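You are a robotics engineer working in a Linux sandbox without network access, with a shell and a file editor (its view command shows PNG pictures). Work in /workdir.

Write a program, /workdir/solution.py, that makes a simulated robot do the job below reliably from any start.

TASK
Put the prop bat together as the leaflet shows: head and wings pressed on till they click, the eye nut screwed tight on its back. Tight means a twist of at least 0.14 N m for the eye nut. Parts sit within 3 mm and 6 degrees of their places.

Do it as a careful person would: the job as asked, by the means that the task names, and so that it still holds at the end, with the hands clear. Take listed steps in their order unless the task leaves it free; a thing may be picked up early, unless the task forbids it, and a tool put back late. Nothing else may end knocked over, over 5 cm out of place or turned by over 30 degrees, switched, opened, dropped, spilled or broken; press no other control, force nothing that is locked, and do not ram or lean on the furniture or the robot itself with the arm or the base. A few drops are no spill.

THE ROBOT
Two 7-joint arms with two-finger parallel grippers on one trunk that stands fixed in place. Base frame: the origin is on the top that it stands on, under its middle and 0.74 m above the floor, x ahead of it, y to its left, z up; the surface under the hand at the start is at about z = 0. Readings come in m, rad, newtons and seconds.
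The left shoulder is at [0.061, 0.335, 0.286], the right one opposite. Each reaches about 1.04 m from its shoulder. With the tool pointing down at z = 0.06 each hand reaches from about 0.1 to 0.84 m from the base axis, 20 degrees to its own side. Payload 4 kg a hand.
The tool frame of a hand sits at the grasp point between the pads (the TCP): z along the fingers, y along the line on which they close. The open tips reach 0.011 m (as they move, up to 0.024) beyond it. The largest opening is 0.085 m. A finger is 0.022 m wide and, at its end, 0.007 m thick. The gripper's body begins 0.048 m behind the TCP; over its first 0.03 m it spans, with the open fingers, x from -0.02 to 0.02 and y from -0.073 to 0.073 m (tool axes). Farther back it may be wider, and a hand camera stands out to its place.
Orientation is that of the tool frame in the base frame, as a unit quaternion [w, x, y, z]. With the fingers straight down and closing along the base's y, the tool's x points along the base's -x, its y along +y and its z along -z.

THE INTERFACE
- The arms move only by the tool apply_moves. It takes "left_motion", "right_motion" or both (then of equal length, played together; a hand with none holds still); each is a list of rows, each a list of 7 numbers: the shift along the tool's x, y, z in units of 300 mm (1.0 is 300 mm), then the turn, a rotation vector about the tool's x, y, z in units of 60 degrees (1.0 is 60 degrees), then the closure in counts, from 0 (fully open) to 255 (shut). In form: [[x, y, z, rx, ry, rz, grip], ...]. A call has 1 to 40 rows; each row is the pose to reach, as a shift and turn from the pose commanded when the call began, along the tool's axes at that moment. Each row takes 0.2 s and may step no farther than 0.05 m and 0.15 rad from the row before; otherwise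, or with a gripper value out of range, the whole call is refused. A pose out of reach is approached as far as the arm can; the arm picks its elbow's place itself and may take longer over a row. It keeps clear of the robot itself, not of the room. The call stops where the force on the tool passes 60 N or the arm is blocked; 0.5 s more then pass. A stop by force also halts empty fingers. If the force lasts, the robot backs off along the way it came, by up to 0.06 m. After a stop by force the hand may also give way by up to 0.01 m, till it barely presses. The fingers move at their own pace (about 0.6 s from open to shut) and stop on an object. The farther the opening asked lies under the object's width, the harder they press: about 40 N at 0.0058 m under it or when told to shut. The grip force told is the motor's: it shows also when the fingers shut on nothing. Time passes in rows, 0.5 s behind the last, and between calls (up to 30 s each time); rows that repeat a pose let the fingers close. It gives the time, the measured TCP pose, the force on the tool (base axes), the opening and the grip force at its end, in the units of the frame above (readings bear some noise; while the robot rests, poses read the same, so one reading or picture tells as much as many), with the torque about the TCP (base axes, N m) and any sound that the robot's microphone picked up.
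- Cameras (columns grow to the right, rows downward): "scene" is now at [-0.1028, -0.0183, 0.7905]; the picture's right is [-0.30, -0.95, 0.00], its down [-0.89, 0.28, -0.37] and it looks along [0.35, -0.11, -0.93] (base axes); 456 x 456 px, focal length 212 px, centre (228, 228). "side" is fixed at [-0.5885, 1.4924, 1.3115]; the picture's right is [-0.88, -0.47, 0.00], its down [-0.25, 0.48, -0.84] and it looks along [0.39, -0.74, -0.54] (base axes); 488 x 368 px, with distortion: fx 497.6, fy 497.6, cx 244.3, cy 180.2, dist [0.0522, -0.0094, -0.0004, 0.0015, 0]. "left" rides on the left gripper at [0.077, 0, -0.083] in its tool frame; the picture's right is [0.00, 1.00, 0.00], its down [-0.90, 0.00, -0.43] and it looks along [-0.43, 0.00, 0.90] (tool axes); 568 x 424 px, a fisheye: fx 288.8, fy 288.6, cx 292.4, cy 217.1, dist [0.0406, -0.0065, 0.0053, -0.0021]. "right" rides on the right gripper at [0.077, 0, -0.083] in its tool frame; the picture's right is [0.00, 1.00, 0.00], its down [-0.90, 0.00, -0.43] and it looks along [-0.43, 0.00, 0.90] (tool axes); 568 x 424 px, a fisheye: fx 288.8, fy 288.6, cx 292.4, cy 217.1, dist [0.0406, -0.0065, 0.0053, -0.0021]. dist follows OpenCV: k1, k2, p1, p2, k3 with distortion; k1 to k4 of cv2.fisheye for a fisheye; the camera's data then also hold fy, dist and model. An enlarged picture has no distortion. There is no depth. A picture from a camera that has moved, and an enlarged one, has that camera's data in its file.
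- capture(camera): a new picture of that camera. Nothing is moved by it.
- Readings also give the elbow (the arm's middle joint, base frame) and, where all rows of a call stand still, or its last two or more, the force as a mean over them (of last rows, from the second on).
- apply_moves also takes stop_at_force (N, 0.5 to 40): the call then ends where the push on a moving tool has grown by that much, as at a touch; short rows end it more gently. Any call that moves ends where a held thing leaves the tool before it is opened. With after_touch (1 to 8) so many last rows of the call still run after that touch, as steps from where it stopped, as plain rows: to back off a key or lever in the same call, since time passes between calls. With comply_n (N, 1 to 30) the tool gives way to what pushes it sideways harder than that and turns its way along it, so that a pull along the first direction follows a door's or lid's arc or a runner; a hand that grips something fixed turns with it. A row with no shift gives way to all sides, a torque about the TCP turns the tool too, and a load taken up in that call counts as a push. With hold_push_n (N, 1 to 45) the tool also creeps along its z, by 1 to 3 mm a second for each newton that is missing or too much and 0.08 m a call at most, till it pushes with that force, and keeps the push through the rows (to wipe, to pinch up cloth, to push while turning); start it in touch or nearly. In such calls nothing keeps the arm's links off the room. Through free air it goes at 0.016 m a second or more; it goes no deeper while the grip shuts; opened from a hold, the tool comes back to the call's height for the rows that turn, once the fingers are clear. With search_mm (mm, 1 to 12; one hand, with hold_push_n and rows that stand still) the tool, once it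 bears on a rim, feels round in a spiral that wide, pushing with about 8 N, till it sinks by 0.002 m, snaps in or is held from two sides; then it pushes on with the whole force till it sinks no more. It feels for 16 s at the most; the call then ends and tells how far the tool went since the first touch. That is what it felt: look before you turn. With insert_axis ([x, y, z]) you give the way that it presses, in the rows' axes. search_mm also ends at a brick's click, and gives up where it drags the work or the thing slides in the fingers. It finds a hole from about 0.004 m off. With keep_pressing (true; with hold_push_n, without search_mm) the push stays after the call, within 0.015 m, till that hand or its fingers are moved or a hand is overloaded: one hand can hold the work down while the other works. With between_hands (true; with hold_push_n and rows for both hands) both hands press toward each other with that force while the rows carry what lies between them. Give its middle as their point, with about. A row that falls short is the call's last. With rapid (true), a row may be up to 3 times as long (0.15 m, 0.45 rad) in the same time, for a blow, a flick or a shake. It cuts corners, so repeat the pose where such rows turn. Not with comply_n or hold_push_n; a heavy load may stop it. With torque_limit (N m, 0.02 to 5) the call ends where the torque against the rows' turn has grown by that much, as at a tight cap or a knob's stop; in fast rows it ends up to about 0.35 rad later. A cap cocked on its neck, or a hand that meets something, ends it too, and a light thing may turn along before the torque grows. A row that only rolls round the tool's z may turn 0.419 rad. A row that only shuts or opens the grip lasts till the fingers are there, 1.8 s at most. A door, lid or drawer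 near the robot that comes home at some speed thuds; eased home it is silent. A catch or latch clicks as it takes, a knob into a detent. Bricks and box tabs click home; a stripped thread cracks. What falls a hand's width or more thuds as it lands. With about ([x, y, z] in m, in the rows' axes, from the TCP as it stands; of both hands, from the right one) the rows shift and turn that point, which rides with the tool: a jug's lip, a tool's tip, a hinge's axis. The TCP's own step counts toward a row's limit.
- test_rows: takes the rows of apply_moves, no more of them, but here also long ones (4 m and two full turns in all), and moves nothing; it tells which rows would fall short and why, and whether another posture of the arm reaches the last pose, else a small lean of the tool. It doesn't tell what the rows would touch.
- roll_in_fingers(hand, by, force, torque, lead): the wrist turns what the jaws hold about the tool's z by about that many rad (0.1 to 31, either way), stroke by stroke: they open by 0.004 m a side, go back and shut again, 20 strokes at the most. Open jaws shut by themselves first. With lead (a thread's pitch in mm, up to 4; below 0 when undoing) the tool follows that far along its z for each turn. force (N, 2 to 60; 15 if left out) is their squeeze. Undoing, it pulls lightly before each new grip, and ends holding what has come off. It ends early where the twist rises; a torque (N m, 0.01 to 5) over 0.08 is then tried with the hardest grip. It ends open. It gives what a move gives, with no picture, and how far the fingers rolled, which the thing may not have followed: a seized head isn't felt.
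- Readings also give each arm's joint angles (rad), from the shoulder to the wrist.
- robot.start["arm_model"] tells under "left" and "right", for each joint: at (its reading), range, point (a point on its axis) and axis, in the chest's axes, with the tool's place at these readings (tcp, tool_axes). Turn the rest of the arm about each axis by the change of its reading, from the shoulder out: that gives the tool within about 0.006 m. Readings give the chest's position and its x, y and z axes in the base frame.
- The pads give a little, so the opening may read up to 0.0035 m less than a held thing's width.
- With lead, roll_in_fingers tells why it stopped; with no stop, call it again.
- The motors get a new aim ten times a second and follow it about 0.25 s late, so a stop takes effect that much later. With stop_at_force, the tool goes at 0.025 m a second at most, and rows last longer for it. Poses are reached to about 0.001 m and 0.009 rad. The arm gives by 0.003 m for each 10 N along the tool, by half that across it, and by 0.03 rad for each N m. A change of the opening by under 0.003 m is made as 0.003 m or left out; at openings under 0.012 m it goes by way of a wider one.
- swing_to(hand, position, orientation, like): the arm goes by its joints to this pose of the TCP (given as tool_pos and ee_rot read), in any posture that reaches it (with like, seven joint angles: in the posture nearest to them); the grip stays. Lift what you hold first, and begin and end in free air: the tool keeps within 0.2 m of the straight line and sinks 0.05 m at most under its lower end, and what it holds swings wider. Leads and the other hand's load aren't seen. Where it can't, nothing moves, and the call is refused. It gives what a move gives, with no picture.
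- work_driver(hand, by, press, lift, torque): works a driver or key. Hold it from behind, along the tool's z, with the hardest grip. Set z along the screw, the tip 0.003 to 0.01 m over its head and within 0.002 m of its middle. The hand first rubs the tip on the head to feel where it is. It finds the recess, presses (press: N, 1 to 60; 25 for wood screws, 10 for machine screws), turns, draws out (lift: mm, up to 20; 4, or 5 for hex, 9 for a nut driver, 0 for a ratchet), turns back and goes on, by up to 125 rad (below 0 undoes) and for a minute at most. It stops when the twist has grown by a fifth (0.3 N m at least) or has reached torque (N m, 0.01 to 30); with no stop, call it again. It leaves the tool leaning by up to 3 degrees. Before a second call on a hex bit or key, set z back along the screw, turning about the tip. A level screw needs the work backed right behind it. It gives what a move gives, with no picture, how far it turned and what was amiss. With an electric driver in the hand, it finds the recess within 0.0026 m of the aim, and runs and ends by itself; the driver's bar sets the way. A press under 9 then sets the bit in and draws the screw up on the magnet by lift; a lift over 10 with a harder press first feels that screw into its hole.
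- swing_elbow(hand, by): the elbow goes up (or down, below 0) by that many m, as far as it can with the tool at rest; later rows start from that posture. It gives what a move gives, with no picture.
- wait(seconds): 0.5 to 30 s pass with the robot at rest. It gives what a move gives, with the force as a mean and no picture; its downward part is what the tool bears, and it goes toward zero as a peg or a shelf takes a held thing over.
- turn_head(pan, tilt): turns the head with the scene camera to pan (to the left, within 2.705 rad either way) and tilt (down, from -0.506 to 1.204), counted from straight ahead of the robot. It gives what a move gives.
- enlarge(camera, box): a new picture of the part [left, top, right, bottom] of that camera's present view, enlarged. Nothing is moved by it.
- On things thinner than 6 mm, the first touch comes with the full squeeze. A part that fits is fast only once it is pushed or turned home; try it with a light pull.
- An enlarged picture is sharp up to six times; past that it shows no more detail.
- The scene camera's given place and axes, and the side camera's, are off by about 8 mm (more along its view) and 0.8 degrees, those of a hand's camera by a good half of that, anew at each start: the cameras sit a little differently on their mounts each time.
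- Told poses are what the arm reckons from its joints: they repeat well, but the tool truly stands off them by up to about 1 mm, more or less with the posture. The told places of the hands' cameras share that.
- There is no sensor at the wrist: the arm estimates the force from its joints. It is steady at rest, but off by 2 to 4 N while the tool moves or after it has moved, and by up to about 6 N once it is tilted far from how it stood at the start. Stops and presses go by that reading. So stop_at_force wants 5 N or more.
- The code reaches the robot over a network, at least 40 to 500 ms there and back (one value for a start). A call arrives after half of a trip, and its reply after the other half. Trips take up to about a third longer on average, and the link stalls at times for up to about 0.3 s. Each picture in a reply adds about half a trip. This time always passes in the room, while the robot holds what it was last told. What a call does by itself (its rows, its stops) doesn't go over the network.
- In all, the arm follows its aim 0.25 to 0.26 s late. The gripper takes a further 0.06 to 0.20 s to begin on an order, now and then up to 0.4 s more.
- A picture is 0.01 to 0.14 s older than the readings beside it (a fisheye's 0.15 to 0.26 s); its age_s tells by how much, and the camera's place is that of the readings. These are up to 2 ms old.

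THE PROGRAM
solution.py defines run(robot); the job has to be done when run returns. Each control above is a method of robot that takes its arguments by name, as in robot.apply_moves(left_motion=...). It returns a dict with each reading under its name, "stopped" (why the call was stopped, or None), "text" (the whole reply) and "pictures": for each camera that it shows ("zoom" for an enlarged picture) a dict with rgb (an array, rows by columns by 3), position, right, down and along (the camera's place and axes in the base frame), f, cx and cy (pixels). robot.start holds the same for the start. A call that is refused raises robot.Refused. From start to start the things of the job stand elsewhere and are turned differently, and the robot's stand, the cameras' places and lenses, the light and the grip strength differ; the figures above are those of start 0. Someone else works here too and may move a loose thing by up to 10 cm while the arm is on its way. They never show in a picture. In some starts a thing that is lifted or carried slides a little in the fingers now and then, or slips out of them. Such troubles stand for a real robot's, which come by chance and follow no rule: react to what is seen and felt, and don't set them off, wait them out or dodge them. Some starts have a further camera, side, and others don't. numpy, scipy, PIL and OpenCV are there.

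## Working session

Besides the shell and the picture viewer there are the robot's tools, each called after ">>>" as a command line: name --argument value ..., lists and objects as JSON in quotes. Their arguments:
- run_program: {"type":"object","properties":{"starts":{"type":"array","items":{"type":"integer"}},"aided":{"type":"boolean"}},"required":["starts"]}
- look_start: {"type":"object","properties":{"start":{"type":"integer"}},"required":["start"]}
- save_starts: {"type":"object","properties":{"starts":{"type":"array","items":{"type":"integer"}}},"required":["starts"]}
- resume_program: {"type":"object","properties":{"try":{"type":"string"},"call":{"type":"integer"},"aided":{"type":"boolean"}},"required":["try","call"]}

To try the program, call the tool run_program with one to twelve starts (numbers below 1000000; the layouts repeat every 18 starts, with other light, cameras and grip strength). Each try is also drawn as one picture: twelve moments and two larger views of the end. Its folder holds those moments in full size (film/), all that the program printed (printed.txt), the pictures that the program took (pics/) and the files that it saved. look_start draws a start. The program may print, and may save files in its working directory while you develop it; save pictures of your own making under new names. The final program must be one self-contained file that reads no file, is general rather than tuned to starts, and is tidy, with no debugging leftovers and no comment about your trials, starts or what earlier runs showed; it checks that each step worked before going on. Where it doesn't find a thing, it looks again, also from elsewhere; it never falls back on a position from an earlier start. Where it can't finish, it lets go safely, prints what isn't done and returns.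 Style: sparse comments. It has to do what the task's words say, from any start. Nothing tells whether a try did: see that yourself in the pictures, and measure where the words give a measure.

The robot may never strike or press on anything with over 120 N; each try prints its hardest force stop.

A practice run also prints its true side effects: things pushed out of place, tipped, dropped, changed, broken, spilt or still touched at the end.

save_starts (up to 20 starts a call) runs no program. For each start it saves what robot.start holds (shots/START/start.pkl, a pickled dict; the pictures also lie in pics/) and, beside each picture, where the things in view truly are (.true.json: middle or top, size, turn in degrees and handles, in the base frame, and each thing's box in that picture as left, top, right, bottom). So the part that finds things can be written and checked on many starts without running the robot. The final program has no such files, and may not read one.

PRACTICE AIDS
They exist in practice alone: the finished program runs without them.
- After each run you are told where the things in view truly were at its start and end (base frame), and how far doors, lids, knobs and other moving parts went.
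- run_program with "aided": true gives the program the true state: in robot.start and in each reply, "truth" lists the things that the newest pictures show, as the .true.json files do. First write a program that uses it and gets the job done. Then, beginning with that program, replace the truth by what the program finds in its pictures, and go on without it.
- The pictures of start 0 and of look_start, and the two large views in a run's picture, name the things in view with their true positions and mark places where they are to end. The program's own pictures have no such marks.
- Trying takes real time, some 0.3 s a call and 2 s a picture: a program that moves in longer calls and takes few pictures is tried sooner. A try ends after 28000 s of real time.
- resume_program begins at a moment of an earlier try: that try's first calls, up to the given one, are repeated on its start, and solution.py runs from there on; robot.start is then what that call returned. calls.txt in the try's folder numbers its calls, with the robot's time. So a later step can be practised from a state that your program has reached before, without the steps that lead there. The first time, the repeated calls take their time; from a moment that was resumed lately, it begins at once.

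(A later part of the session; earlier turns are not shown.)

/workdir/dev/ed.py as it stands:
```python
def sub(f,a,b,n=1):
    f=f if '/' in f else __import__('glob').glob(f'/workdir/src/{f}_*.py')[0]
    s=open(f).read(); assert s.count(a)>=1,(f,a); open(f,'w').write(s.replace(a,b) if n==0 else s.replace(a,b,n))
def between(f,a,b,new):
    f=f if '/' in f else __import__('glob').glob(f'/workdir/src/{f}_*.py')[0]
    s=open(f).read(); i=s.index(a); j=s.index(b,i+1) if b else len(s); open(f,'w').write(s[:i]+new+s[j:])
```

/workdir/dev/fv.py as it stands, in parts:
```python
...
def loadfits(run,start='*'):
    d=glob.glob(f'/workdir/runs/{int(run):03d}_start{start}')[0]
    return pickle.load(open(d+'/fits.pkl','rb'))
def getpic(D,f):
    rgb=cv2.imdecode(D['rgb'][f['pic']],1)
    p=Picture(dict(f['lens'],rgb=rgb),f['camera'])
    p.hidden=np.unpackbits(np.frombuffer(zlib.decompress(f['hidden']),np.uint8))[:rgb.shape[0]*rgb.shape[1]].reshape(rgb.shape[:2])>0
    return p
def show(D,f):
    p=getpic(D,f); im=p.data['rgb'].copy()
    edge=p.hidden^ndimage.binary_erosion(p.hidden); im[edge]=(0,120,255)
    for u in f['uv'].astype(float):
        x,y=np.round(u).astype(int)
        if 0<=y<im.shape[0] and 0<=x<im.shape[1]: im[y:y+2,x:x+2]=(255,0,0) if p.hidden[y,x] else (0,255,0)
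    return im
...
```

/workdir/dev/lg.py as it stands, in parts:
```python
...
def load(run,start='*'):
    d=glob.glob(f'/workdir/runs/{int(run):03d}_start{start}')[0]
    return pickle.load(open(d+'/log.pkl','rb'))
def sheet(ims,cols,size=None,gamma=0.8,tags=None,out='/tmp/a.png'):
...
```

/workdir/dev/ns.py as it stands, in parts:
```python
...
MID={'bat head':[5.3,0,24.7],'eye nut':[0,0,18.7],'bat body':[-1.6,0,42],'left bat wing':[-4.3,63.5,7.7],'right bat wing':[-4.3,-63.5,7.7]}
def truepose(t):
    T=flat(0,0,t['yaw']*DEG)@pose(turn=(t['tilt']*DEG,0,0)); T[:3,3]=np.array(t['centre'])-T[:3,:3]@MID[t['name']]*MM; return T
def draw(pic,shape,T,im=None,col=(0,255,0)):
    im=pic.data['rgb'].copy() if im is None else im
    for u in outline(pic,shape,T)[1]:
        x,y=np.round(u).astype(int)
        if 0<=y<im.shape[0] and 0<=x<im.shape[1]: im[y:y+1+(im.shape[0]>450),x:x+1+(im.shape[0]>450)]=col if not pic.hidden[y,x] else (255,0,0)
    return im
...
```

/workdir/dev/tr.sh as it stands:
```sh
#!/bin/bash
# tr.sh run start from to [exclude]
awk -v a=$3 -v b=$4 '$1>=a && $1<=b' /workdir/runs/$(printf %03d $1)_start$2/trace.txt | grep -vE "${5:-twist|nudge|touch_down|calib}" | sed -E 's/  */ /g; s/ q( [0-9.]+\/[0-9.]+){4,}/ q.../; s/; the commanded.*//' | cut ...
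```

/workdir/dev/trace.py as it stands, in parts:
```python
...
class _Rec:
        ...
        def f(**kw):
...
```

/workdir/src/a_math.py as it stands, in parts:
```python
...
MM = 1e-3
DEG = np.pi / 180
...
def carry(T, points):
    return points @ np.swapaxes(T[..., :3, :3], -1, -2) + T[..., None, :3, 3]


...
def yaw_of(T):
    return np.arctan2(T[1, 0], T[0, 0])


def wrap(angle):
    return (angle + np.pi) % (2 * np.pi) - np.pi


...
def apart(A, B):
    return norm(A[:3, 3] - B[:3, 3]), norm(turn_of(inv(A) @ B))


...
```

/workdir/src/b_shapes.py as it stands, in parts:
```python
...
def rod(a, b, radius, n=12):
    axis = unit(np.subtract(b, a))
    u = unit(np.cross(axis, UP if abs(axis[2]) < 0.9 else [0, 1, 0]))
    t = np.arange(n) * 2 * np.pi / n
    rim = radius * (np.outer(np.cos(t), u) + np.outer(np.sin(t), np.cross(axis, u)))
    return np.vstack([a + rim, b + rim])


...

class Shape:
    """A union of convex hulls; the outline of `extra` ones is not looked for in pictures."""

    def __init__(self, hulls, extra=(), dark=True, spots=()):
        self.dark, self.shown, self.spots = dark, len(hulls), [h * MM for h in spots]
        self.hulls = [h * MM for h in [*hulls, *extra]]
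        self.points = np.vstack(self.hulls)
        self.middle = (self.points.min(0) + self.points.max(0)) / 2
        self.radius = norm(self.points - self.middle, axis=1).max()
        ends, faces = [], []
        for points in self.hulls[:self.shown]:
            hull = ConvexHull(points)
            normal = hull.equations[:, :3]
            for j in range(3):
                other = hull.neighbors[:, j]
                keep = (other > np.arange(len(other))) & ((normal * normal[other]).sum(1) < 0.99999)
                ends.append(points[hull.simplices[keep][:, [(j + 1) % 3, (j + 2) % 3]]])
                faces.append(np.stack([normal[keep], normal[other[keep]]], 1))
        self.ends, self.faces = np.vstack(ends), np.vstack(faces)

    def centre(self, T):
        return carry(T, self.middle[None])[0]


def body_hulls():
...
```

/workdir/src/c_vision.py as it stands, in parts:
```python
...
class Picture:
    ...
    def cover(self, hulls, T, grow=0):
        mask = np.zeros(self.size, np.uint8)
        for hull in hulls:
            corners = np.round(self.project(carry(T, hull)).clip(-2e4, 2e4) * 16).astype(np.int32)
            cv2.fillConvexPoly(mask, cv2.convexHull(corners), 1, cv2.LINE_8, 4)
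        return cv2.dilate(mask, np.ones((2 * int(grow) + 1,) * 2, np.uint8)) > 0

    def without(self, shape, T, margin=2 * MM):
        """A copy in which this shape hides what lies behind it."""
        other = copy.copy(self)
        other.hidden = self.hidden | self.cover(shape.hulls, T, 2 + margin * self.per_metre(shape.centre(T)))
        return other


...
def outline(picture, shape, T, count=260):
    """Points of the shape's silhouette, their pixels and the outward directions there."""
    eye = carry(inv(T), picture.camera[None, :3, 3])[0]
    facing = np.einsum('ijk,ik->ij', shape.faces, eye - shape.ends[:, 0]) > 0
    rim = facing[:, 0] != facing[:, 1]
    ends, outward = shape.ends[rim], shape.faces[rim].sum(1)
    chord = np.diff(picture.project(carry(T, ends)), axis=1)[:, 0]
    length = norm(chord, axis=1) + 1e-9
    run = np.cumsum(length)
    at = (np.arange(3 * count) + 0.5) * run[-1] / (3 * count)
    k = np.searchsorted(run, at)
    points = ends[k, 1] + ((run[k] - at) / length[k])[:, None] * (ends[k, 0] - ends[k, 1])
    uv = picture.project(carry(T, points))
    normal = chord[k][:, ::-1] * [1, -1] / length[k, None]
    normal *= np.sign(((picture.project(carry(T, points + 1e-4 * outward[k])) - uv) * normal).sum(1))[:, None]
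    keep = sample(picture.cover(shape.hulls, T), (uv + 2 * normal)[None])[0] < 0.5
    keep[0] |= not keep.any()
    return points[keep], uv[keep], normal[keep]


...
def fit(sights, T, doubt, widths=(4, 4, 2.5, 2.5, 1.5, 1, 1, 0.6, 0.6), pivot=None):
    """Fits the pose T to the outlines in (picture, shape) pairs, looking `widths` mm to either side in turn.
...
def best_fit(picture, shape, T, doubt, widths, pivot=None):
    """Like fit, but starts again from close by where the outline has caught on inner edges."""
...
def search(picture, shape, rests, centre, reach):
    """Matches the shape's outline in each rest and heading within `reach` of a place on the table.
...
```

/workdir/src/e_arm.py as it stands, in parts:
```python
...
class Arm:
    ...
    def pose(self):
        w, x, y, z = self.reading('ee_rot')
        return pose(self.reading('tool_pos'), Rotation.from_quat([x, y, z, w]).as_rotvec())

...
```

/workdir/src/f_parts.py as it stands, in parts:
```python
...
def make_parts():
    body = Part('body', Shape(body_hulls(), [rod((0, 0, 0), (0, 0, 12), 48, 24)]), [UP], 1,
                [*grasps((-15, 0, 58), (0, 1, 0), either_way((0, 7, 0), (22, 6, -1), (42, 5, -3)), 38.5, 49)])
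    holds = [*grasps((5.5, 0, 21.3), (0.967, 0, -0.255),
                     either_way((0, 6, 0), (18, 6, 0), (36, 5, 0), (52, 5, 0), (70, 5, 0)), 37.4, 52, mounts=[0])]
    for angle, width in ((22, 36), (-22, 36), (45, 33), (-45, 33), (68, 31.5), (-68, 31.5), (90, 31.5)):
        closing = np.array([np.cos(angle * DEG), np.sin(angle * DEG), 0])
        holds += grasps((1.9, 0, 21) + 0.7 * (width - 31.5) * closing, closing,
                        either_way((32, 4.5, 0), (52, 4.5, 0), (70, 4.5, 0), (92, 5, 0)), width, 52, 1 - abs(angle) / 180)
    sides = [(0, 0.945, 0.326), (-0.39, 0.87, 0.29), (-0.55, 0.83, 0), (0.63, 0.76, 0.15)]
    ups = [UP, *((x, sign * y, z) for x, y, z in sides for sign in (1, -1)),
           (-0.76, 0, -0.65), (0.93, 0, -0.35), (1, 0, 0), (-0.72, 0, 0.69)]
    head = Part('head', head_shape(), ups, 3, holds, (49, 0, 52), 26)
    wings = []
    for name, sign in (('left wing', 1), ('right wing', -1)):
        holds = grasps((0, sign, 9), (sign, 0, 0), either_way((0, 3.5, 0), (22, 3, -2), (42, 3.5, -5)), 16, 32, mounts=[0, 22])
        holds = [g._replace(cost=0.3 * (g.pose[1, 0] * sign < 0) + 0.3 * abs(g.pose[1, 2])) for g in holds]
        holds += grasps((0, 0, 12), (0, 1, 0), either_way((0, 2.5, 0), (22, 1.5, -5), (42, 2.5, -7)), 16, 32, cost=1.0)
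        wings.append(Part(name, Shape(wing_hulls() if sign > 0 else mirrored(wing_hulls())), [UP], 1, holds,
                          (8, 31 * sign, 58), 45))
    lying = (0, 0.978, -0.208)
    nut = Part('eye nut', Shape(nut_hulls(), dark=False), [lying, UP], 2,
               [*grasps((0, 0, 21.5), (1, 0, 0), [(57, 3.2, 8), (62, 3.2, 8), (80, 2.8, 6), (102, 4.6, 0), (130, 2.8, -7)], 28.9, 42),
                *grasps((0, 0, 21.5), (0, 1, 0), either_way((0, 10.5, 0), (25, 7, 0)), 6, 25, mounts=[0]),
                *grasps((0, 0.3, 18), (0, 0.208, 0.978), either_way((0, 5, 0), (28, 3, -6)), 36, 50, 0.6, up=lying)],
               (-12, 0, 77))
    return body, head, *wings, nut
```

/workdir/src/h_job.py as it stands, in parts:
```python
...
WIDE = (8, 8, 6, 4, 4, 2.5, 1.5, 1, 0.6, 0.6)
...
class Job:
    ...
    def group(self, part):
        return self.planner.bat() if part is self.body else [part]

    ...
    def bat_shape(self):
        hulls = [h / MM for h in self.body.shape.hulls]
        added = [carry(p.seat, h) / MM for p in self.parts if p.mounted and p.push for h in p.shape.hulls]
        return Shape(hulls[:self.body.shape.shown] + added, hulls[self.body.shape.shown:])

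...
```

```bash
cd /workdir && dev/tr.sh 25 17 290 480 'twist|nudge|touch_down|calib|TEST|take -> z'| head -40; echo; grep -n NOPLAN runs/025_start6/trace.txt;  for s in 0 11 12 15 16; do echo "## $s"; grep -B2 -A3 'body is not' runs/025_start$s/trace.txt | grep -E 'in_hand|examine -> body|not where' | sed -E 's/  */ /g' | cut -c1-170 | head -9; done
```

```text
 290 step eye nut right g1 > [390. -20. 0.] y30 t0
 299 examine -> eye nut [388.4 -23. 9.5] y-10 t102 pic 36 q... err [ 0.1 -1. -0.4] yaw 0.8 tilt 102.1/102
 322 in_hand -> pic 37 q 0.85/0.67 moved [-0. 0.3 0.6] [1. 4.5 0.1] err [ 0.2 -0.5 1. ] yaw -3.4 tilt 4.3/0 gap 28.8
 327 step head left g0 seat 0
 336 examine -> head [350.9 60.3 0.3] y0 t0 pic 38 q 1.00/1.00 err [ 0.2 1.2 -0. ] yaw 0.3 tilt 0.3/0
 350 in_hand -> pic 39 q 1.00/0.79 moved [-0.6 -0.1 0.4] [-0.1 -0.3 0.3] err [ 0.5 0.8 -0.8] yaw 0.6 tilt 0.1/0 gap 37.1
 357 line_up -> pic 40 q 0.98/0.93 body err [-0.7 -0.3 0.3] yaw 0.5 tilt 0.1/0 off [ 0. 0.3 12.8] home z 90.5 z 103.3 F [-0.4 0.7 1.9] gap 37.1 g 39
 378 in_hand -> pic 41 q... moved [ 2. -0. -3.4] [ 7.5 -35.3 8.6] err [ 1.1 0.7 -0.2] yaw 1.1 tilt 37.1/37 gap 36.5
 385 line_up -> pic 42 q 0.99/0.88 body err [-0.1 -0.3 0.3] yaw 0.7 tilt 0.2/0 off [-1.4 -0.1 13.6] home z 83.5 z 97.1 F [-2. 2.1 2.6] gap 36.5 g 39
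 401 EVENT swing_elbow None ['left hand out of reach, approached as far as the arm can: row 1'] [35.8, 42.2]
 402 SETBACK in travel the left arm found no way
 408 in_hand -> pic 43 q... moved [ 0. -0. 0.] [-0. 0. 0.] err [-1.2 -6.5 -3.1] yaw 7.2 tilt 0.3/70 gap 35.8
 417 step head left g0 seat 0
 425 examine -> head [354. 52.4 16.6] y-27 t90 pic 44 q... err [0.2 1.3 0.8] yaw 0.8 tilt 89.8/90
 425 take -> None
 425 step head left g76 > [390. 60. 0.] y30 t0
 433 examine -> head [354. 51.7 15.4] y-27 t90 pic 45 q 0.98/1.00 err [ 0.1 0.8 -0.5] yaw 1.1 tilt 90.0/90
 455 SETBACK in take the head was not gripped well
 455 step head left g76 > [390. 60. 0.] y30 t0
 463 examine -> head [356.1 50.4 15.5] y-26 t90 pic 46 q 0.99/1.00 err [-0.2 0.7 -0.6] yaw 0.9 tilt 90.3/90

29: 118  NOPLAN next_move ['eye nut', True] 0s
75: 252  NOPLAN next_move ['eye nut', False] 0s
## 0
 191 in_hand -> pic 32 q 0.97/0.67 moved [-0.9 0. 0.9] [-0.2 0.7 -0.2] err [-0.6 -0.9 0. ] yaw -0.6 tilt 1.0/0 gap 16.0
 192 SETBACK in line_up the body is not where it was
 197 in_hand -> pic 34 q 0.63/0.78 0.68/0.78 0.65/0.77 0.66/0.77 0.68/0.79 0.97/0.79 moved [-0.9 0. 0.9] [ 0. 0.8 -0.1] err [0.3 1. 0.1] yaw -0.2 tilt 1.0/0 gap 16.0
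 213 examine -> body [350. 39.7 0.4] y-107 t0 pic 36 q 0.79/1.00 0.83/1.00 0.82/1.00 0.84/1.00 0.83/1.00 0.79/1.00 err [0.6 0.1 0.4] yaw 0.4 tilt 0.3/0
## 11
 237 in_hand -> pic 32 q 0.95/0.69 moved [-0.5 -0. 1.2] [ 0.3 -3.5 -0.3] err [-1.9 0.5 -0.8] yaw 0.5 tilt 3.6/4 gap 16.0
 238 SETBACK in line_up the body is not where it was
 243 in_hand -> pic 34 q 0.67/0.57 0.68/0.58 0.69/0.58 0.66/0.57 0.66/0.57 0.97/0.80 moved [-0.5 0. 1.2] [ 0.3 -3.4 -0.3] err [-0.1 1.7 0.1] yaw 1.0 tilt 3.7/4 gap 16.0
 256 examine -> body [322.6 109.9 0.1] y155 t0 pic 36 q 0.77/1.00 0.83/1.00 0.81/1.00 0.71/1.00 0.80/1.00 0.59/1.00 err [ 2.1 -0.7 0.1] yaw -1.5 tilt 0.1/0
 279 in_hand -> pic 38 q 0.96/0.32 moved [0.5 0. 0.4] [-0.2 0.3 -0.2] err [-1.2 0.5 0.5] yaw 0.8 tilt 0.4/0 gap 16.0
 280 SETBACK in line_up the body is not where it was
 284 in_hand -> pic 40 q 0.67/0.57 0.67/0.57 0.71/0.57 0.65/0.58 0.70/0.59 0.95/0.41 moved [ 0.7 -0. 0.6] [-0.4 -2.9 -0.3] err [-0.5 1.1 0.1] yaw 0.3 tilt 2.8/3 gap 16.0
 298 examine -> body [322.1 110.9 -0.1] y156 t0 pic 42 q 0.74/1.00 0.80/1.00 0.84/1.00 0.72/1.00 0.84/1.00 0.41/1.00 err [ 1.6 0.3 -0.1] yaw -1.3 tilt 0.0/0
 320 in_hand -> pic 44 q 0.86/0.65 moved [ 0. -0.1 0.7] [-2.1 -1.6 -0. ] err [-1.1 0.8 -2.5] yaw 0.5 tilt 2.6/0 gap 16.0
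## 12
 253 in_hand -> pic 32 q 0.96/0.74 moved [-0.7 0. 0.6] [-0. 0.8 0. ] err [-1. -0.2 -0.3] yaw -0.3 tilt 1.0/0 gap 16.0
 254 SETBACK in line_up the body is not where it was
 259 in_hand -> pic 34 q 0.59/0.78 0.63/0.78 0.62/0.78 0.64/0.78 0.64/0.78 0.95/0.86 moved [-0.6 0. 0.5] [0.1 0.7 0.1] err [0.6 0.2 0.5] yaw -0.0 tilt 1.0/0 gap 16.0
 271 examine -> body [391.8 -38.8 0.4] y-160 t0 pic 36 q 0.93/1.00 err [0.4 0.5 0.4] yaw 0.3 tilt 0.4/0
## 15
 292 in_hand -> pic 36 q 0.95/0.72 moved [-0.2 0. 1. ] [-0.1 -1.9 0.3] err [ 0.2 0.6 -0.5] yaw -0.2 tilt 1.8/2 gap 16.0
 293 SETBACK in line_up the body is not where it was
 298 in_hand -> pic 38 q 0.63/0.65 0.63/0.65 0.66/0.64 0.68/0.64 0.64/0.65 0.97/0.79 moved [-0.2 -0. 1.1] [-0. -1.8 0.3] err [ 0.9 -0.4 -0.4] yaw -0.5 tilt 1.8/2 gap 16.0
 314 examine -> body [ 243.6 -163.2 1.3] y174 t1 pic 40 q 0.63/1.00 0.70/1.00 0.75/1.00 0.76/1.00 0.78/1.00 0.62/1.00 err [0.9 0.6 1.3] yaw -0.1 tilt 1.5/0
 369 in_hand -> pic 45 q 0.94/0.34 moved [ 0.4 -0. 0.6] [0.1 0.1 0.4] err [-1.2 0. -0.3] yaw -0.4 tilt 1.3/1 gap 16.0
 370 SETBACK in line_up the body is not where it was
 375 in_hand -> pic 47 q 0.66/0.71 0.66/0.71 0.66/0.71 0.66/0.71 0.66/0.71 0.94/0.48 moved [0.6 0. 0.5] [ 0.6 -4. 0.2] err [ 0.4 -0.7 -0.4] yaw -0.6 tilt 3.6/4 gap 16.0
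 392 examine -> body [ 242.7 -163.5 0.9] y174 t1 pic 49 q 0.64/1.00 0.69/1.00 0.72/1.00 0.74/1.00 0.73/1.00 0.62/1.00 err [0.1 0.6 0.9] yaw 0.1 tilt 1.0/0
 474 in_hand -> pic 57 q 0.91/0.78 moved [ 0.8 -0. 0.4] [-2.6 -1.5 -0.3] err [-1.2 0.9 -1.2] yaw 0.6 tilt 2.6/1 gap 16.0
## 16
 294 in_hand -> pic 36 q 0.92/0.31 moved [0.4 0. 0.5] [0.4 0. 1.3] err [-0.3 0.3 -0.5] yaw -0.1 tilt 0.1/0 gap 16.3
 295 SETBACK in line_up the body is not where it was
 299 in_hand -> pic 38 q 0.54/0.69 0.59/0.70 0.54/0.69 0.60/0.68 0.55/0.69 0.90/0.36 moved [ 0.3 -0. 0.3] [0.7 0. 1.1] err [0.1 0.1 0. ] yaw 0.4 tilt 0.3/0 gap 16.1
 313 examine -> body None pic 40 q 0.66/1.00 0.66/1.00 0.71/1.00 0.69/1.00 0.67/1.00 0.63/1.00 guess err [8.3 1.4 0. ] yaw -4.0 tilt 0.0/0
```

```bash
cd /workdir/dev && python - <<'EOF'
from fv import *
ims=[]
for s,p in ((0,33),(11,33),(12,33),(15,37),(16,37),(15,40)):
    D=loadfits(25,s); c=[f for f in D['fits'] if f['pic']==p]; f=max(c,key=lambda f:f['result'][1]); ims.append(show(D,f))
sheet(ims,3,size=520)
EOF
```

```text
(no output)
```

View /tmp/a.png

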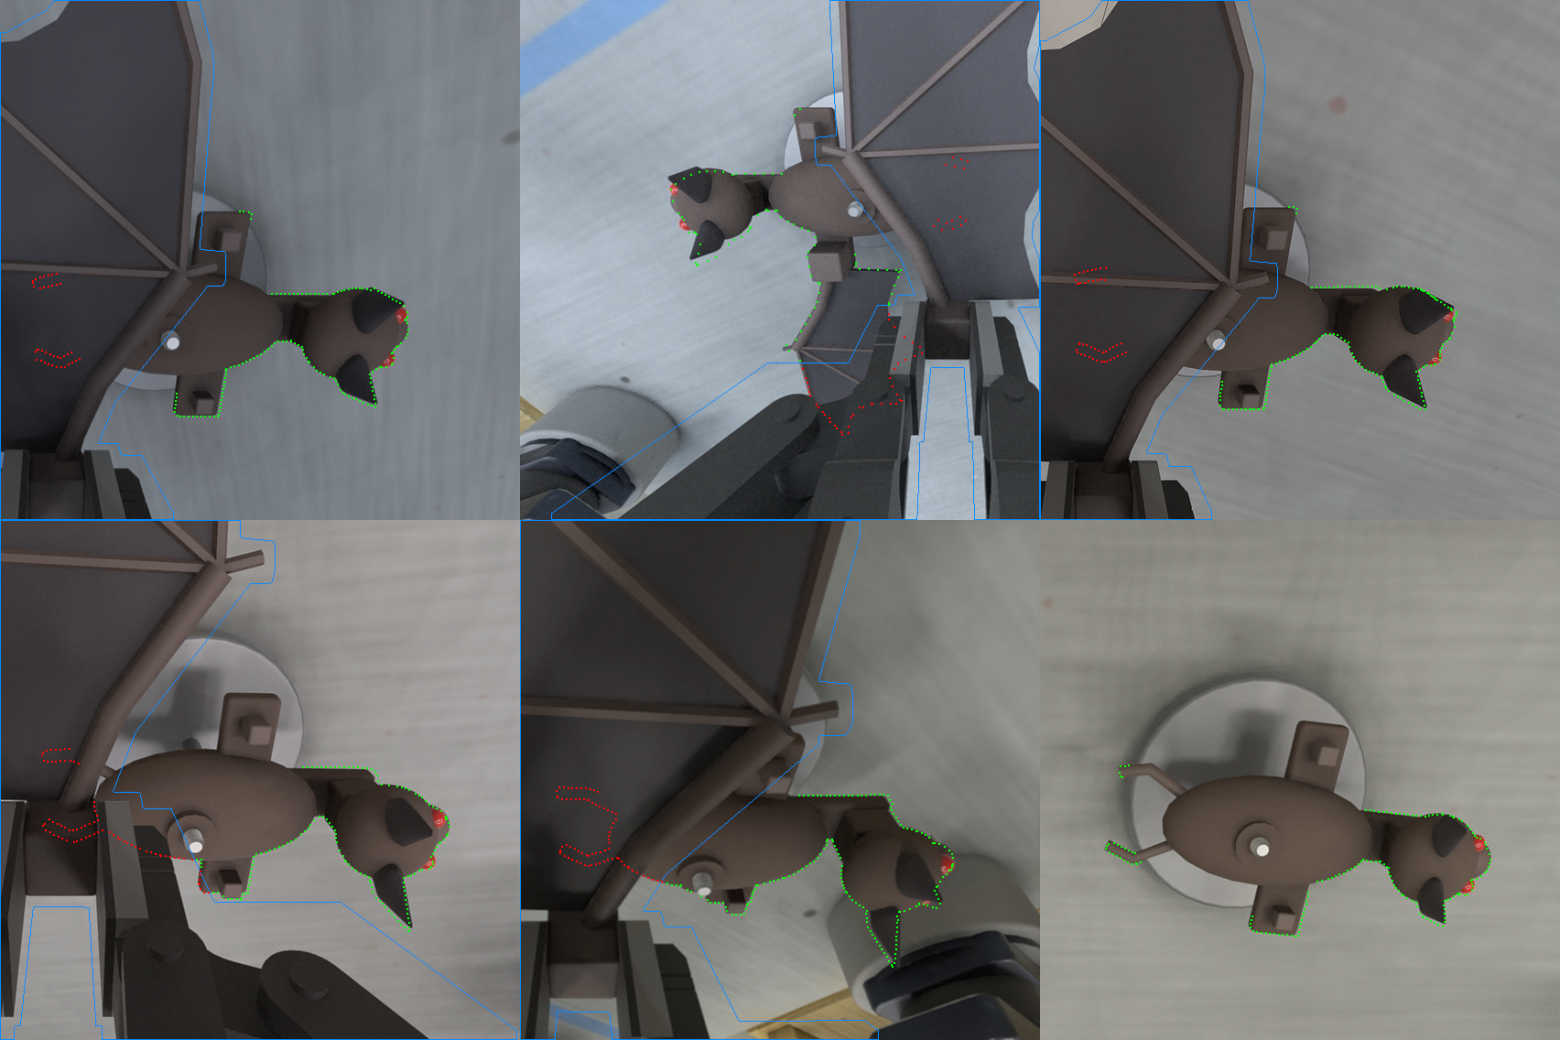

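```bash
cd /workdir/dev && cat > seat.py <<'EOF'
from fv import *
import sys
for run in sys.argv[1:]:
  for d in sorted(glob.glob(f'/workdir/runs/{int(run):03d}_start*'),key=lambda d:int(d.split('start')[1])):
    D=pickle.load(open(d+'/fits.pkl','rb')); out=[]
    for n,seat in (('bat head',(49,0,52)),('left bat wing',(8,31,58)),('right bat wing',(8,-31,58))):
        L=[f['truth'] for f in D['fits'] if n in f['truth'] and 'bat body' in f['truth'] and f['truth'][n]['centre'][2]>0.06][-25:]
        if not L or 'True), (\'eye' not in open(d+'/trace.txt').read()[-300:]: continue
        E=np.array([[*(carry(inv(truepose(t['bat body'])),np.array([t[n]['centre']]))[0]/MM-np.add(seat,MID[n])),wrap((t[n]['yaw']-t['bat body']['yaw'])*DEG)/DEG,t[n]['tilt']] for t in L])
        out.append(n[:5]+str(np.round(np.median(E,0),1)))
    print(d.split('/')[-1],*out)
EOF
python seat.py 24 25
```

```text
024_start1 bat h[0.2 0.9 0.3 1.  0. ] left [-1.7 -0.   0.3  1.   0. ] right[-0.7  0.6  0.3  0.   0. ]
024_start3 bat h[0.1 0.4 0.3 0.  1. ] left [-0.1 -0.1  0.3  0.   0. ] right[-0.5  0.2  0.3 -1.   0. ]
024_start5
024_start7 bat h[0.4 0.6 0.3 0.  2. ] left [ 0.  -0.4  0.3  0.   0. ] right[-0.6 -0.1  0.3  0.   0. ]
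024_start9 bat h[0.  0.8 0.3 1.  1. ] left [-0.7 -0.3  0.3  1.   0. ] right[-0.1 -0.   0.3  0.   0. ]
024_start10 bat h[ 0.2 -0.3  0.3  1.   0. ] left [-0.3  0.2  0.3  0.   0. ] right[-1.1 -0.4  0.3 -1.   0. ]
025_start0 bat h[0.4 0.5 0.3 1.  2. ] left [0.2 0.3 0.3 0.  0. ] right[-1.6  0.5  0.3 -1.   0. ]
025_start2 bat h[ 0.2 -0.   0.3  0.   0. ] left [-0.3  0.   0.3  0.   0. ] right[0.  0.1 0.3 0.  0. ]
025_start4 bat h[0.4 0.3 0.3 1.  1. ] left [-1.2 -0.1  0.3  1.   0. ] right[-0.1  0.4  0.3  0.   0. ]
025_start6 bat h[0.5 0.5 0.3 0.  1. ] left [-0.1  0.   0.3  0.   0. ] right[60.  59.  60.3 -1.   0. ]
025_start8
025_start11 bat h[-0.  -1.5  1.3 -1.   3. ] left [ 0.4 -0.3  0.3  0.   0. ] right[-1.6 -0.2  0.3 -1.   0. ]
025_start12 bat h[0.4 0.7 1.3 1.  2. ] left [-0.3 -0.2  0.3  0.   0. ] right[ 1.6 -0.1  0.3  1.   0. ]
025_start13
025_start14 bat h[-0.1  0.4  0.3  1.   1. ] left [-1.1 -0.   0.3  1.   0. ] right[-0.1  0.1  0.3  0.   0. ]
025_start15 bat h[0.3 1.9 1.3 2.  3. ] left [-0.2  0.2  0.3  0.   0. ] right[-0.1  0.3  0.3  0.   0. ]
025_start16 bat h[0.3 1.3 1.3 1.  2. ] left [ 0.7 -0.   0.3 -1.   0. ] right[-0.2 -0.2  0.3  0.   0. ]
025_start17
```

```bash
cd /workdir && for s in 11 15 2; do echo "## $s"; grep -A30 'step head .* seat' runs/025_start$s/trace.txt | grep -E 'in_hand|line_up|nudge|snap' | sed -E 's/  */ /g' | cut -c1-190 | awk '{print} /snap/{c++} c&&/nudge/{d++} d>=2{exit}'; done; echo "## 17"; dev/tr.sh 25 17 350 402 'TEST'
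```

```text
## 11
 140 in_hand -> pic 26 q 0.99/0.78 moved [-0.3 0.1 0.6] [-0.4 -0.2 -0.1] err [-0.1 -1. -1.4] yaw -0.4 tilt 0.6/0 gap 37.1
 147 line_up -> pic 27 q 0.98/0.90 body err [-0.6 -0.5 -0.1] yaw -0.5 tilt 0.0/0 off [-0.5 0.2 13.3] home z 89.7 z 103.0 F [1.1 0.4 0. ] gap 37.1 g 36
 148 nudge -> [-0. -0. -9.3] z 95.2 F [ 1.2 -0.4 4.6] gap 37.1 g 35
 149 nudge -> [-0. -0. -1.5] z 95.0 F [ 1. -1.1 6.2] gap 37.1 g 36
 150 nudge -> [-0. -0. -1.5] z 94.8 F [ 0.7 -1.8 9.2] gap 37.1 g 36
 151 nudge -> [-0. -0. -1.5] z 93.6 F [ 0.5 -1.4 11. ] gap 37.1 g 36
 152 nudge -> [-0. -0. -1.5] z 93.2 F [ 1.6 -1.5 11.8] gap 37.1 g 36
 153 nudge -> [-0. -0. -1.5] z 92.7 F [ 0.5 -3.6 14.6] gap 37.1 g 36
 154 nudge -> [-0. -0. -1.5] z 92.5 F [ 0.4 -4. 16.2] gap 37.1 g 36
 155 nudge -> [-0. -0. -1.5] z 92.3 F [ 0.4 -3.3 18.3] gap 37.1 g 35
 156 nudge -> [-0. -0. -1.5] z 92.1 F [ 0.2 -3.8 20.5] gap 37.1 g 35
 157 nudge -> [-0. -0. -1.5] z 92.0 F [ 0. -4.3 22.4] gap 37.1 g 36
 158 nudge -> [-0. -0. -1.5] z 90.4 F [-0.7 -4.2 22.3] gap 37.1 g 35
 159 nudge -> [-0. -0. -1.5] z 90.1 F [-0.7 -4.6 24.1] gap 37.1 g 35
 160 nudge -> [-0. -0. -1.5] z 89.7 F [-1. -5.3 25.8] gap 37.1 g 36
 161 EVENT apply_moves None ['heard: snap'] [52.3, 37.1]
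 161 nudge -> [-0. -0. -1.5] z 88.9 F [-2. -5.1 28.1] gap 37.1 g 35
 162 nudge -> [ 0. 0. 14.7] z 89.1 F [1.2 1.6 3.3] gap 37.1 g 35
## 15
 247 in_hand -> pic 33 q 0.99/0.79 moved [-0.1 0.1 0. ] [-0.4 -0.3 0.1] err [0.6 0.1 0.2] yaw -0.5 tilt 0.5/1 gap 37.2
 254 line_up -> pic 34 q 0.98/0.92 body err [ 1.1 -0.5 1.1] yaw -0.3 tilt 0.1/0 off [ 0.2 0.1 12.8] home z 91.0 z 103.8 F [-0.2 -0.1 0.5] gap 37.2 g 40
 255 nudge -> [-0. -0. -8.8] z 97.0 F [-0.7 0.2 4.7] gap 37.2 g 39
 256 nudge -> [-0. -0. -1.5] z 96.5 F [-1. 0.7 6.5] gap 37.2 g 40
 257 nudge -> [-0. -0. -1.5] z 96.2 F [-1.1 1.4 8.9] gap 37.2 g 40
 258 nudge -> [-0. -0. -1.5] z 95.8 F [-1.3 1.8 10.1] gap 37.2 g 40
 259 nudge -> [-0. -0. -1.5] z 94.7 F [-1.3 1.7 11.6] gap 37.2 g 40
 260 nudge -> [-0. -0. -1.5] z 94.4 F [-1.2 0.7 11.9] gap 37.2 g 40
 261 nudge -> [-0. -0. -1.5] z 93.8 F [-1.4 1.7 14.1] gap 37.2 g 40
 262 nudge -> [-0. -0. -1.5] z 93.3 F [-2.1 2.2 16. ] gap 37.2 g 40
 263 EVENT apply_moves None ['heard: snap'] [37.2, 42.3]
 263 nudge -> [-0. -0. -1.5] z 90.3 F [-1.1 1.2 12.1] gap 37.2 g 39
 264 nudge -> [0. 0. 7.3] z 90.4 F [-0.4 -1.3 -1.3] gap 37.2 g 39
## 2
 359 in_hand -> pic 43 q 1.00/0.79 moved [0.5 0. 0.1] [ 0.3 -0.2 0.1] err [-0.5 0.2 -0.1] yaw -0.3 tilt 0.3/0 gap 37.1
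 364 line_up -> pic 44 q 0.98/1.00 body err [0.1 0.5 0.8] yaw -0.1 tilt 0.1/0 off [ 0.4 0. 12.9] home z 90.9 z 103.8 F [ 0.4 -0.1 -0.3] gap 37.1 g 33
 365 nudge -> [-0. -0. -8.9] z 96.6 F [-0.9 -2.2 4.1] gap 37.1 g 33
 366 nudge -> [-0. -0. -1.5] z 96.1 F [-1.3 -2.3 7.1] gap 37.1 g 33
 367 nudge -> [-0. -0. -1.5] z 95.1 F [-2.5 -0.6 9.4] gap 37.1 g 33
 368 nudge -> [-0. -0. -1.5] z 94.6 F [-2.2 -0.7 9.4] gap 37.1 g 33
 369 nudge -> [-0. -0. -1.5] z 94.1 F [-2.3 -0.6 14. ] gap 37.1 g 33
 370 EVENT apply_moves None ['heard: snap'] [32.0, 37.1]
 370 nudge -> [-0. -0. -1.5] z 90.6 F [-2.3 -0.1 8.5] gap 37.1 g 33
 371 nudge -> [0. 0. 3.2] z 90.6 F [-2.5 1.3 1.8] gap 37.1 g 32
## 17
 350 in_hand -> pic 39 q 1.00/0.79 moved [-0.6 -0.1 0.4] [-0.1 -0.3 0.3] err [ 0.5 0.8 -0.8] yaw 0.6 tilt 0.1/0 gap 37.1
 357 line_up -> pic 40 q 0.98/0.93 body err [-0.7 -0.3 0.3] yaw 0.5 tilt 0.1/0 off [ 0. 0.3 12.8] home z 90.5 z 103.3 F [-0.4 0.7 1.9] gap 37.1 g 39
 358 nudge -> [-0. -0. -8.8] z 98.6 F [ 0. 1.4 10.3] gap 37.1 g 38
 359 nudge -> [-0. -0. -1.5] z 98.3 F [ 1.1 1. 14. ] gap 37.1 g 39
 360 nudge -> [-0. -0. -1.5] z 98.2 F [ 1. 0. 14.7] gap 37.1 g 39
 361 nudge -> [-0. -0. -1.5] z 98.1 F [ 1.4 -0.5 17.4] gap 37.1 g 39
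 362 nudge -> [-0. -0. -1.5] z 97.3 F [ 1.6 -1.1 18.4] gap 37.1 g 39
 363 nudge -> [-0. -0. -1.5] z 96.8 F [ 2.1 -2.4 19.6] gap 37.1 g 38
 364 nudge -> [-0. -0. -1.5] z 95.8 F [ 2.4 -4. 19.2] gap 37.1 g 39
 365 nudge -> [-0. -0. -1.5] z 93.5 F [ 2.2 -4.6 17.6] gap 37.1 g 39
 366 nudge -> [-0. -0. -1.5] z 93.5 F [ 1.3 -4.1 20.3] gap 37.1 g 39
 367 nudge -> [-0. -0. -1.5] z 93.4 F [ 1.3 -3.9 22. ] gap 37.1 g 38
 368 nudge -> [-0. -0. -1.5] z 93.2 F [ 2.7 -4.3 22.6] gap 37.1 g 39
 369 nudge -> [-0. -0. -1.5] z 92.3 F [ 2.7 -4.7 25.2] gap 36.8 g 39
 370 nudge -> [-0. -0. -1.5] z 91.7 F [ 2.5 -5.2 25.5] gap 36.8 g 39
 371 nudge -> [-0. -0. -1.5] z 87.2 F [-0.4 -7.6 21.1] gap 36.5 g 38
 372 nudge -> [-0. -0. -1.5] z 87.0 F [ 0.1 -8.1 22.4] gap 36.5 g 39
 373 nudge -> [-0. -0. -1.5] z 86.8 F [ 0.2 -7.7 24. ] gap 36.5 g 39
 374 nudge -> [ 0. 0. 14.8] z 88.0 F [-2.6 -2.9 4.1] gap 36.5 g 39
 378 in_hand -> pic 41 q... moved [ 2. -0. -3.4] [ 7.5 -35.3 8.6] err [ 1.1 0.7 -0.2] yaw 1.1 tilt 37.1/37 gap 36.5
 385 line_up -> pic 42 q 0.99/0.88 body err [-0.1 -0.3 0.3] yaw 0.7 tilt 0.2/0 off [-1.4 -0.1 13.6] home z 83.5 z 97.1 F [-2. 2.1 2.6] gap 36.5 g 39
 386 nudge -> [-0. -0. -9.6] z 91.8 F [-3. 2.8 15.1] gap 36.5 g 39
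 387 nudge -> [-0. -0. -1.5] z 91.4 F [-4.4 2.4 17.5] gap 36.5 g 39
 388 nudge -> [-0. -0. -1.5] z 91.2 F [-2.9 1.9 17.5] gap 36.5 g 38
 389 nudge -> [-0. -0. -1.5] z 90.9 F [-4.9 1.7 19.9] gap 36.5 g 39
 390 nudge -> [-0. -0. -1.5] z 90.8 F [-4.1 0.8 21.1] gap 36.5 g 39
 391 nudge -> [-0. -0. -1.5] z 89.8 F [-3.1 -0.7 22. ] gap 35.8 g 39
 392 nudge -> [-0. -0. -1.5] z 89.3 F [-4.6 -0.9 24.6] gap 35.8 g 39
 393 nudge -> [-0. -0. -1.5] z 87.7 F [-6.5 -4.2 22.4] gap 35.8 g 39
 394 nudge -> [-0. -0. -1.5] z 84.5 F [-5.2 -4. 19.6] gap 35.8 g 39
 395 nudge -> [-0. -0. -1.5] z 84.4 F [-5.4 -3.4 22.5] gap 35.8 g 39
 396 nudge -> [-0. -0. -1.5] z 84.3 F [-5.7 -2. 25.4] gap 35.8 g 39
 397 nudge -> [-0. -0. -1.5] z 83.8 F [-7.1 -0.3 29.7] gap 35.8 g 39
 398 nudge -> [ 0. 0. 12.8] z 84.2 F [-5.2 -2.1 5.1] gap 35.8 g 38
 401 EVENT swing_elbow None ['left hand out of reach, approached as far as the arm can: row 1'] [35.8, 42.2]
 402 SETBACK in travel the left arm found no way
```

```bash
cd /workdir/dev && cat > press.py <<'EOF'
import sys,glob,re,numpy as np
num=lambda s:[float(x) for x in re.findall(r'-?\d+\.?\d*',s)]
for run in sys.argv[1:]:
  for d in sorted(glob.glob(f'/workdir/runs/{int(run):03d}_start*'),key=lambda d:int(d.split('start')[1])):
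    L=open(d+'/trace.txt').read().split('\n'); part=None; out=[]
    for i,l in enumerate(L):
        m=re.search(r'step (.*) (left|right) g\d+',l)
        if m: part=m.group(1)
        if 'in_hand ->' in l:
            m=re.search(r'err \[(.*?)\]',l); eh=np.array(num(m.group(1))) if m else np.zeros(3)
        if 'line_up ->' in l and part!='eye nut':
            m=re.search(r'err \[(.*?)\]',l); eb=np.array(num(m.group(1))) if m else np.zeros(3)
            home=num(l.split('home z')[1])[0]; idle=num(l.split(' F ')[1])[2]; first=None; snap=None; top=0
            for j in range(i+1,len(L)):
                if 'snap' in L[j]: snap=num(L[j+1].split('] z')[1])[0]-home; break
                if 'nudge' not in L[j]:
                    if 'touch_down' in L[j]: continue
                    break
                z=num(L[j].split('] z')[1])[0]-home; F=num(L[j].split(' F ')[1])[2]-idle; top=max(top,F)
                if first is None and F>6: first=(z,F)
            out.append(f"{part[0]} e{np.linalg.norm((eb-eh)[:2]):.1f} {first[0]:.1f}@{first[1]:.0f} {top:.0f}N "+('NO' if snap is None else f'{snap:.1f}') if first else f'{part[0]} ?')
    print(d.split('/')[-1][:12].ljust(12),' | '.join(out))
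EOF
python press.py 24 25
```

```text
024_start1   h e1.1 5.7@7 15N -0.7 | l e0.1 1.4@11 12N -0.3 | r e0.8 0.7@9 22N -0.5
024_start3   h e1.0 5.6@8 26N NO | h e0.8 5.6@8 18N -0.7 | l e1.3 0.2@8 20N -0.9 | r e1.2 0.9@10 21N -0.5
024_start5   
024_start7   h e0.7 5.1@8 15N -0.4 | l e2.0 7.6@8 30N -2.7 | r e1.5 0.1@8 19N -1.3
024_start9   h e0.9 5.4@7 12N -0.5 | l e0.3 -0.1@7 19N -1.4 | r e2.2 2.2@7 16N 0.2
024_start10  h e0.7 5.9@8 14N 0.7 | l e0.8 0.6@10 20N -0.4 | r e0.9 0.9@8 17N -0.1
025_start0   h e1.2 4.6@8 14N -0.7 | l e1.4 7.8@12 17N -0.7 | r e1.7 1.1@6 17N -0.8
025_start2   h e0.7 5.2@7 14N -0.3 | l e1.2 1.3@7 21N 0.0 | r e1.4 1.4@8 21N 0.0
025_start4   h e0.8 5.6@7 15N -0.5 | l e0.3 1.1@8 19N -0.2 | r e1.1 0.6@7 22N 0.0
025_start6   h e1.5 5.5@7 19N -0.9 | l e0.5 0.6@10 22N -0.4 | r e0.4 1.5@8 12N -0.4
025_start8   h e0.8 5.6@8 13N -0.5
025_start11  h e0.7 5.3@6 26N -0.8 | l e1.7 8.7@15 29N -0.7 | r e1.8 1.2@8 16N 0.3
025_start12  h e1.7 5.5@9 14N 0.0 | l e0.7 0.9@9 22N -0.4 | r e0.6 1.1@8 13N -0.9
025_start13  
025_start14  h e1.2 5.3@9 15N -0.1 | l e1.7 0.5@11 14N -0.7 | r e2.5 2.4@6 18N 0.6
025_start15  h e0.8 5.2@8 16N -0.7 | l e1.5 1.3@7 20N 0.2 | r e1.3 1.5@9 20N 0.5
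025_start16  h e0.7 6.2@6 16N -0.3 | l e1.8 7.9@12 46N NO | l e1.6 7.1@8 44N NO | l e0.9 2.3@9 11N 0.9 | r e0.9 5.4@6 17N -3.5
025_start17  h e1.6 8.1@8 24N NO | h e1.6 8.3@12 27N NO
```

```bash
cd /workdir/dev && cat > e10.py <<'EOF'
from ed import *
between('b','class Shape:','        self.points = np.vstack(self.hulls)','''class Shape:
    """A union of convex hulls. Only the first ones are looked for in pictures: `extra` ones can hide their outline,
    `pale` ones stay behind it."""

    def __init__(self, hulls, extra=(), pale=(), dark=True, spots=()):
        self.dark, self.spots = dark, [h * MM for h in spots]
        self.shown, self.hiding = len(hulls), len(hulls) + len(extra)
        self.hulls = [h * MM for h in [*hulls, *extra, *pale]]
''')
sub('c','picture.cover(shape.hulls, T), (uv + 2','picture.cover(shape.hulls[:shape.hiding], T), (uv + 2')
sub('f','Shape(body_hulls(), [rod(','Shape(body_hulls(), pale=[rod(')
sub('h','+ added, hulls[self.body.shape.shown:])','+ added, pale=hulls[self.body.shape.shown:])')
EOF
python e10.py && cat > t16.py <<'EOF'
from fv import *
import re
parts=make_parts(); body=parts[0]; NM=['bat body','bat head','left bat wing','right bat wing']
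R=[];ims=[]
for d in sorted(glob.glob('/workdir/runs/02[45]_start*')):
    D=pickle.load(open(d+'/fits.pkl','rb')); seen=set()
    for f in D['fits']:
        if tuple(f['doubt'])!=(10,10,0.7,0.2,0.2,10) or f['pic'] in seen or 'bat body' not in f['truth']: continue
        seen.add(f['pic']); old=max([g for g in D['fits'] if g['pic']==f['pic']],key=lambda g:g['result'][1])
        n={len(body.shape.points)+sum(len(p.shape.points) for p in parts[1:k+1]):k for k in range(4)}[f['points']]
        pic=getpic(D,f); T0=truepose(f['truth']['bat body'])
        if apart(T0,f['guess'])[0]>0.02: continue
        hulls=[h/MM for h in body.shape.hulls]
        bat=Shape(hulls[:-1]+[carry(p.seat,h)/MM for p in parts[1:n+1] for h in p.shape.hulls],pale=hulls[-1:])
        a=best_fit(pic,bat,f['guess'],f['doubt'],WIDE)
        p2=pic
        for p in parts[1:n+1]: p2=p2.without(p.shape,a.pose@p.seat)
        b=fit([(p2,body.shape)],a.pose,(3,3,0.7,0.2,0.2,3),WIDE[5:])
        seat=parts[n+1].seat[:3,3][None]
        e=[np.r_[(carry(T,seat)-carry(T0,seat))[0]/MM,wrap(yaw_of(T)-yaw_of(T0))/DEG] for T in (old['result'][0],a.pose,b.pose)]
        R.append((n,old['result'][1],a.matched,b.matched,b.seen,*np.ravel(e)))
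        if b.matched<0.85: ims.append(draw(p2,body.shape,b.pose))
R=np.array(R)
for n in range(4):
    r=R[R[:,0]==n]; print(n,len(r),'matched min',r[:,1:5].min(0),'med',np.median(r[:,1:5],0))
    print('   rms',np.sqrt((r[:,5:]**2).mean(0)).reshape(3,4).round(2).tolist(),'mean z',r[:,[7,11,15]].mean(0))
if ims: sheet(ims[:6],3,size=440)
EOF
python t16.py
```

```text
0 18 matched min [0.95 0.96 0.96 0.93] med [0.98 0.98 0.98 0.98]
   rms [[0.67, 0.65, 0.7, 0.38], [0.65, 0.6, 0.79, 0.35], [0.66, 0.62, 0.86, 0.36]] mean z [0.54 0.65 0.7 ]
1 22 matched min [0.6  0.59 0.81 0.31] med [0.87 0.88 0.98 0.41]
   rms [[0.66, 1.18, 0.59, 0.75], [0.69, 0.67, 0.61, 0.48], [0.53, 0.56, 0.68, 0.44]] mean z [0.31 0.39 0.08]
2 20 matched min [0.61 0.61 0.94 0.19] med [0.83 0.82 0.99 0.28]
   rms [[0.89, 0.56, 1.01, 0.92], [0.69, 0.5, 0.97, 0.62], [0.72, 0.51, 0.82, 0.47]] mean z [0.51 0.59 0.51]
3 13 matched min [0.8  0.79 0.94 0.42] med [0.89 0.88 0.99 0.59]
   rms [[0.69, 0.51, 0.61, 0.5], [0.64, 0.48, 0.73, 0.49], [0.6, 0.45, 0.39, 0.53]] mean z [0.44 0.5  0.15]
```

```bash
cd /workdir/dev && cat > t17.py <<'EOF'
from fv import *
parts=make_parts(); body=parts[0]; NM=['bat body','bat head','left bat wing','right bat wing','eye nut']
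R={k:[] for k in range(1,5)}
for d in sorted(glob.glob('/workdir/runs/02[245]_start*')):
    D=pickle.load(open(d+'/fits.pkl','rb')); seen=set()
    for f in D['fits']:
        if f['pic'] in seen or 'pivot' not in f['kw'] or f['pic']<5 or len(f['args']): continue
        seen.add(f['pic'])
        ks=[k for k in range(1,5) if len(parts[k].shape.points)==f['points'] and NM[k] in f['truth'] and norm(f['truth'][NM[k]]['centre']-f['guess'][:3,3])<0.07 and f['truth'][NM[k]]['centre'][2]>0.1 and f['truth'][NM[k]]['tilt']<2]
        if not ks or f['result'][1]<0.8: continue
        k=ks[0]; t=dict(f['truth'][NM[k]],tilt=0); T0=truepose(t); A=f['kw']['pivot'][:3,:3]
        nxt=[g for g in D['fits'] if g['pic']==f['pic']+1 and 'bat body' in g['truth']]
        if not nxt: continue
        pic=getpic(D,nxt[0]); B0=truepose(nxt[0]['truth']['bat body'])
        for p in parts[1:min(k,4)]: pic=pic.without(p.shape,B0@p.seat)
        b=fit([(pic,body.shape)],B0,(10,10,0.7,0.2,0.2,10),WIDE[3:]).pose
        tight=fit([(getpic(D,f),parts[k].shape)],f['guess'],(1,0.3,0.4,1.5,5,1.5),pivot=f['kw']['pivot'])
        mid=np.array([MID[NM[k]]])*MM
        def err(T): # error at the socket, sideways from its origin, in height from its middle
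            e=T[:3,3]-T0[:3,3]; e[2]=(carry(T,mid)-carry(T0,mid))[0,2]; return e@A/MM
        R[k].append([*err(f['guess']),*err(f['result'][0]),*err(tight.pose),*(((b-B0)@parts[k].seat)[:3,3]@A/MM),f['result'][1],tight.matched])
for k,r in R.items():
    r=np.array(r); print(NM[k],len(r),'prior | fit | tight | body\n  mean',r.mean(0),'\n  sd  ',r.std(0))
    for j,n in enumerate(('prior','fit','tight')): e=r[:,3*j:3*j+3]-r[:,9:12]; print('   ',n,'rel mean',e.mean(0),'sd',e.std(0))
EOF
python t17.py
```

```text
bat head 18 prior | fit | tight | body
  mean [-0.08 -0.26  0.22 -0.37 -0.26  0.44 -0.34 -0.27  0.39  0.44  0.12 -0.72  1.    1.  ] 
  sd   [0.46 0.38 0.44 0.39 0.37 0.5  0.38 0.37 0.47 0.54 0.48 0.44 0.   0.  ]
    prior rel mean [-0.52 -0.38  0.94] sd [0.36 0.46 0.43]
    fit rel mean [-0.81 -0.39  1.15] sd [0.44 0.52 0.4 ]
    tight rel mean [-0.78 -0.39  1.1 ] sd [0.43 0.52 0.39]
left bat wing 15 prior | fit | tight | body
  mean [0.33 0.1  0.08 0.18 0.08 0.42 0.22 0.09 0.33 0.21 0.15 0.05 0.93 0.93] 
  sd   [0.75 0.41 0.56 0.42 0.43 0.93 0.43 0.45 0.95 0.65 0.33 0.67 0.03 0.03]
    prior rel mean [ 0.11 -0.06  0.03] sd [0.56 0.61 0.82]
    fit rel mean [-0.03 -0.07  0.36] sd [0.72 0.65 0.91]
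    tight rel mean [ 0.01 -0.07  0.28] sd [0.69 0.68 0.93]
right bat wing 19 prior | fit | tight | body
  mean [ 0.05 -0.11 -0.23  0.01  0.08  1.07  0.02  0.04  0.94 -0.04  0.18 -0.14  0.91  0.9 ] 
  sd   [0.38 0.52 0.46 0.43 0.51 0.91 0.44 0.53 0.89 0.55 0.66 0.49 0.06 0.06]
    prior rel mean [ 0.09 -0.29 -0.09] sd [0.51 0.65 0.59]
    fit rel mean [ 0.05 -0.1   1.21] sd [0.53 0.64 1.22]
    tight rel mean [ 0.06 -0.14  1.08] sd [0.55 0.66 1.18]
eye nut 12 prior | fit | tight | body
  mean [-0.04  0.11  0.63  0.01  0.12 -0.2  -0.8   0.12  0.51  0.02  0.19 -0.02  1.    1.  ] 
  sd   [0.61 0.32 1.31 0.61 0.36 0.78 2.01 0.35 1.16 0.54 0.5  0.29 0.   0.  ]
    prior rel mean [-0.06 -0.09  0.65] sd [0.52 0.53 1.33]
    fit rel mean [-0.01 -0.08 -0.18] sd [0.54 0.55 0.76]
    tight rel mean [-0.82 -0.08  0.53] sd [1.94 0.57 1.17]
```

```bash
cd /workdir/dev && for z in 0.3 0.15; do sed "s/(10,10,0.7,0.2,0.2,10),WIDE\[3:\]/(10,10,$z,0.2,0.2,10),WIDE[3:]/" t17.py > /tmp/t.py; echo z $z; PYTHONPATH=. python /tmp/t.py | grep -E 'fit rel'; done
```

```text
z 0.3
z 0.15Traceback (most recent call last):
  File "/tmp/t.py", line 1, in <module>
    from fv import *
  File "/workdir/dev/fv.py", line 3, in <module>
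    from ns import *
  File "/workdir/dev/ns.py", line 3, in <module>
    from lg import *
  File "/workdir/dev/lg.py", line 1, in <module>
    import pickle,glob,sys,cv2,numpy as np
ModuleNotFoundError: No module named 'cv2'
Traceback (most recent call last):
  File "/tmp/t.py", line 1, in <module>
    from fv import *
  File "/workdir/dev/fv.py", line 3, in <module>
    from ns import *
  File "/workdir/dev/ns.py", line 3, in <module>
    from lg import *
  File "/workdir/dev/lg.py", line 1, in <module>
    import pickle,glob,sys,cv2,numpy as np
ModuleNotFoundError: No module named 'cv2'
```

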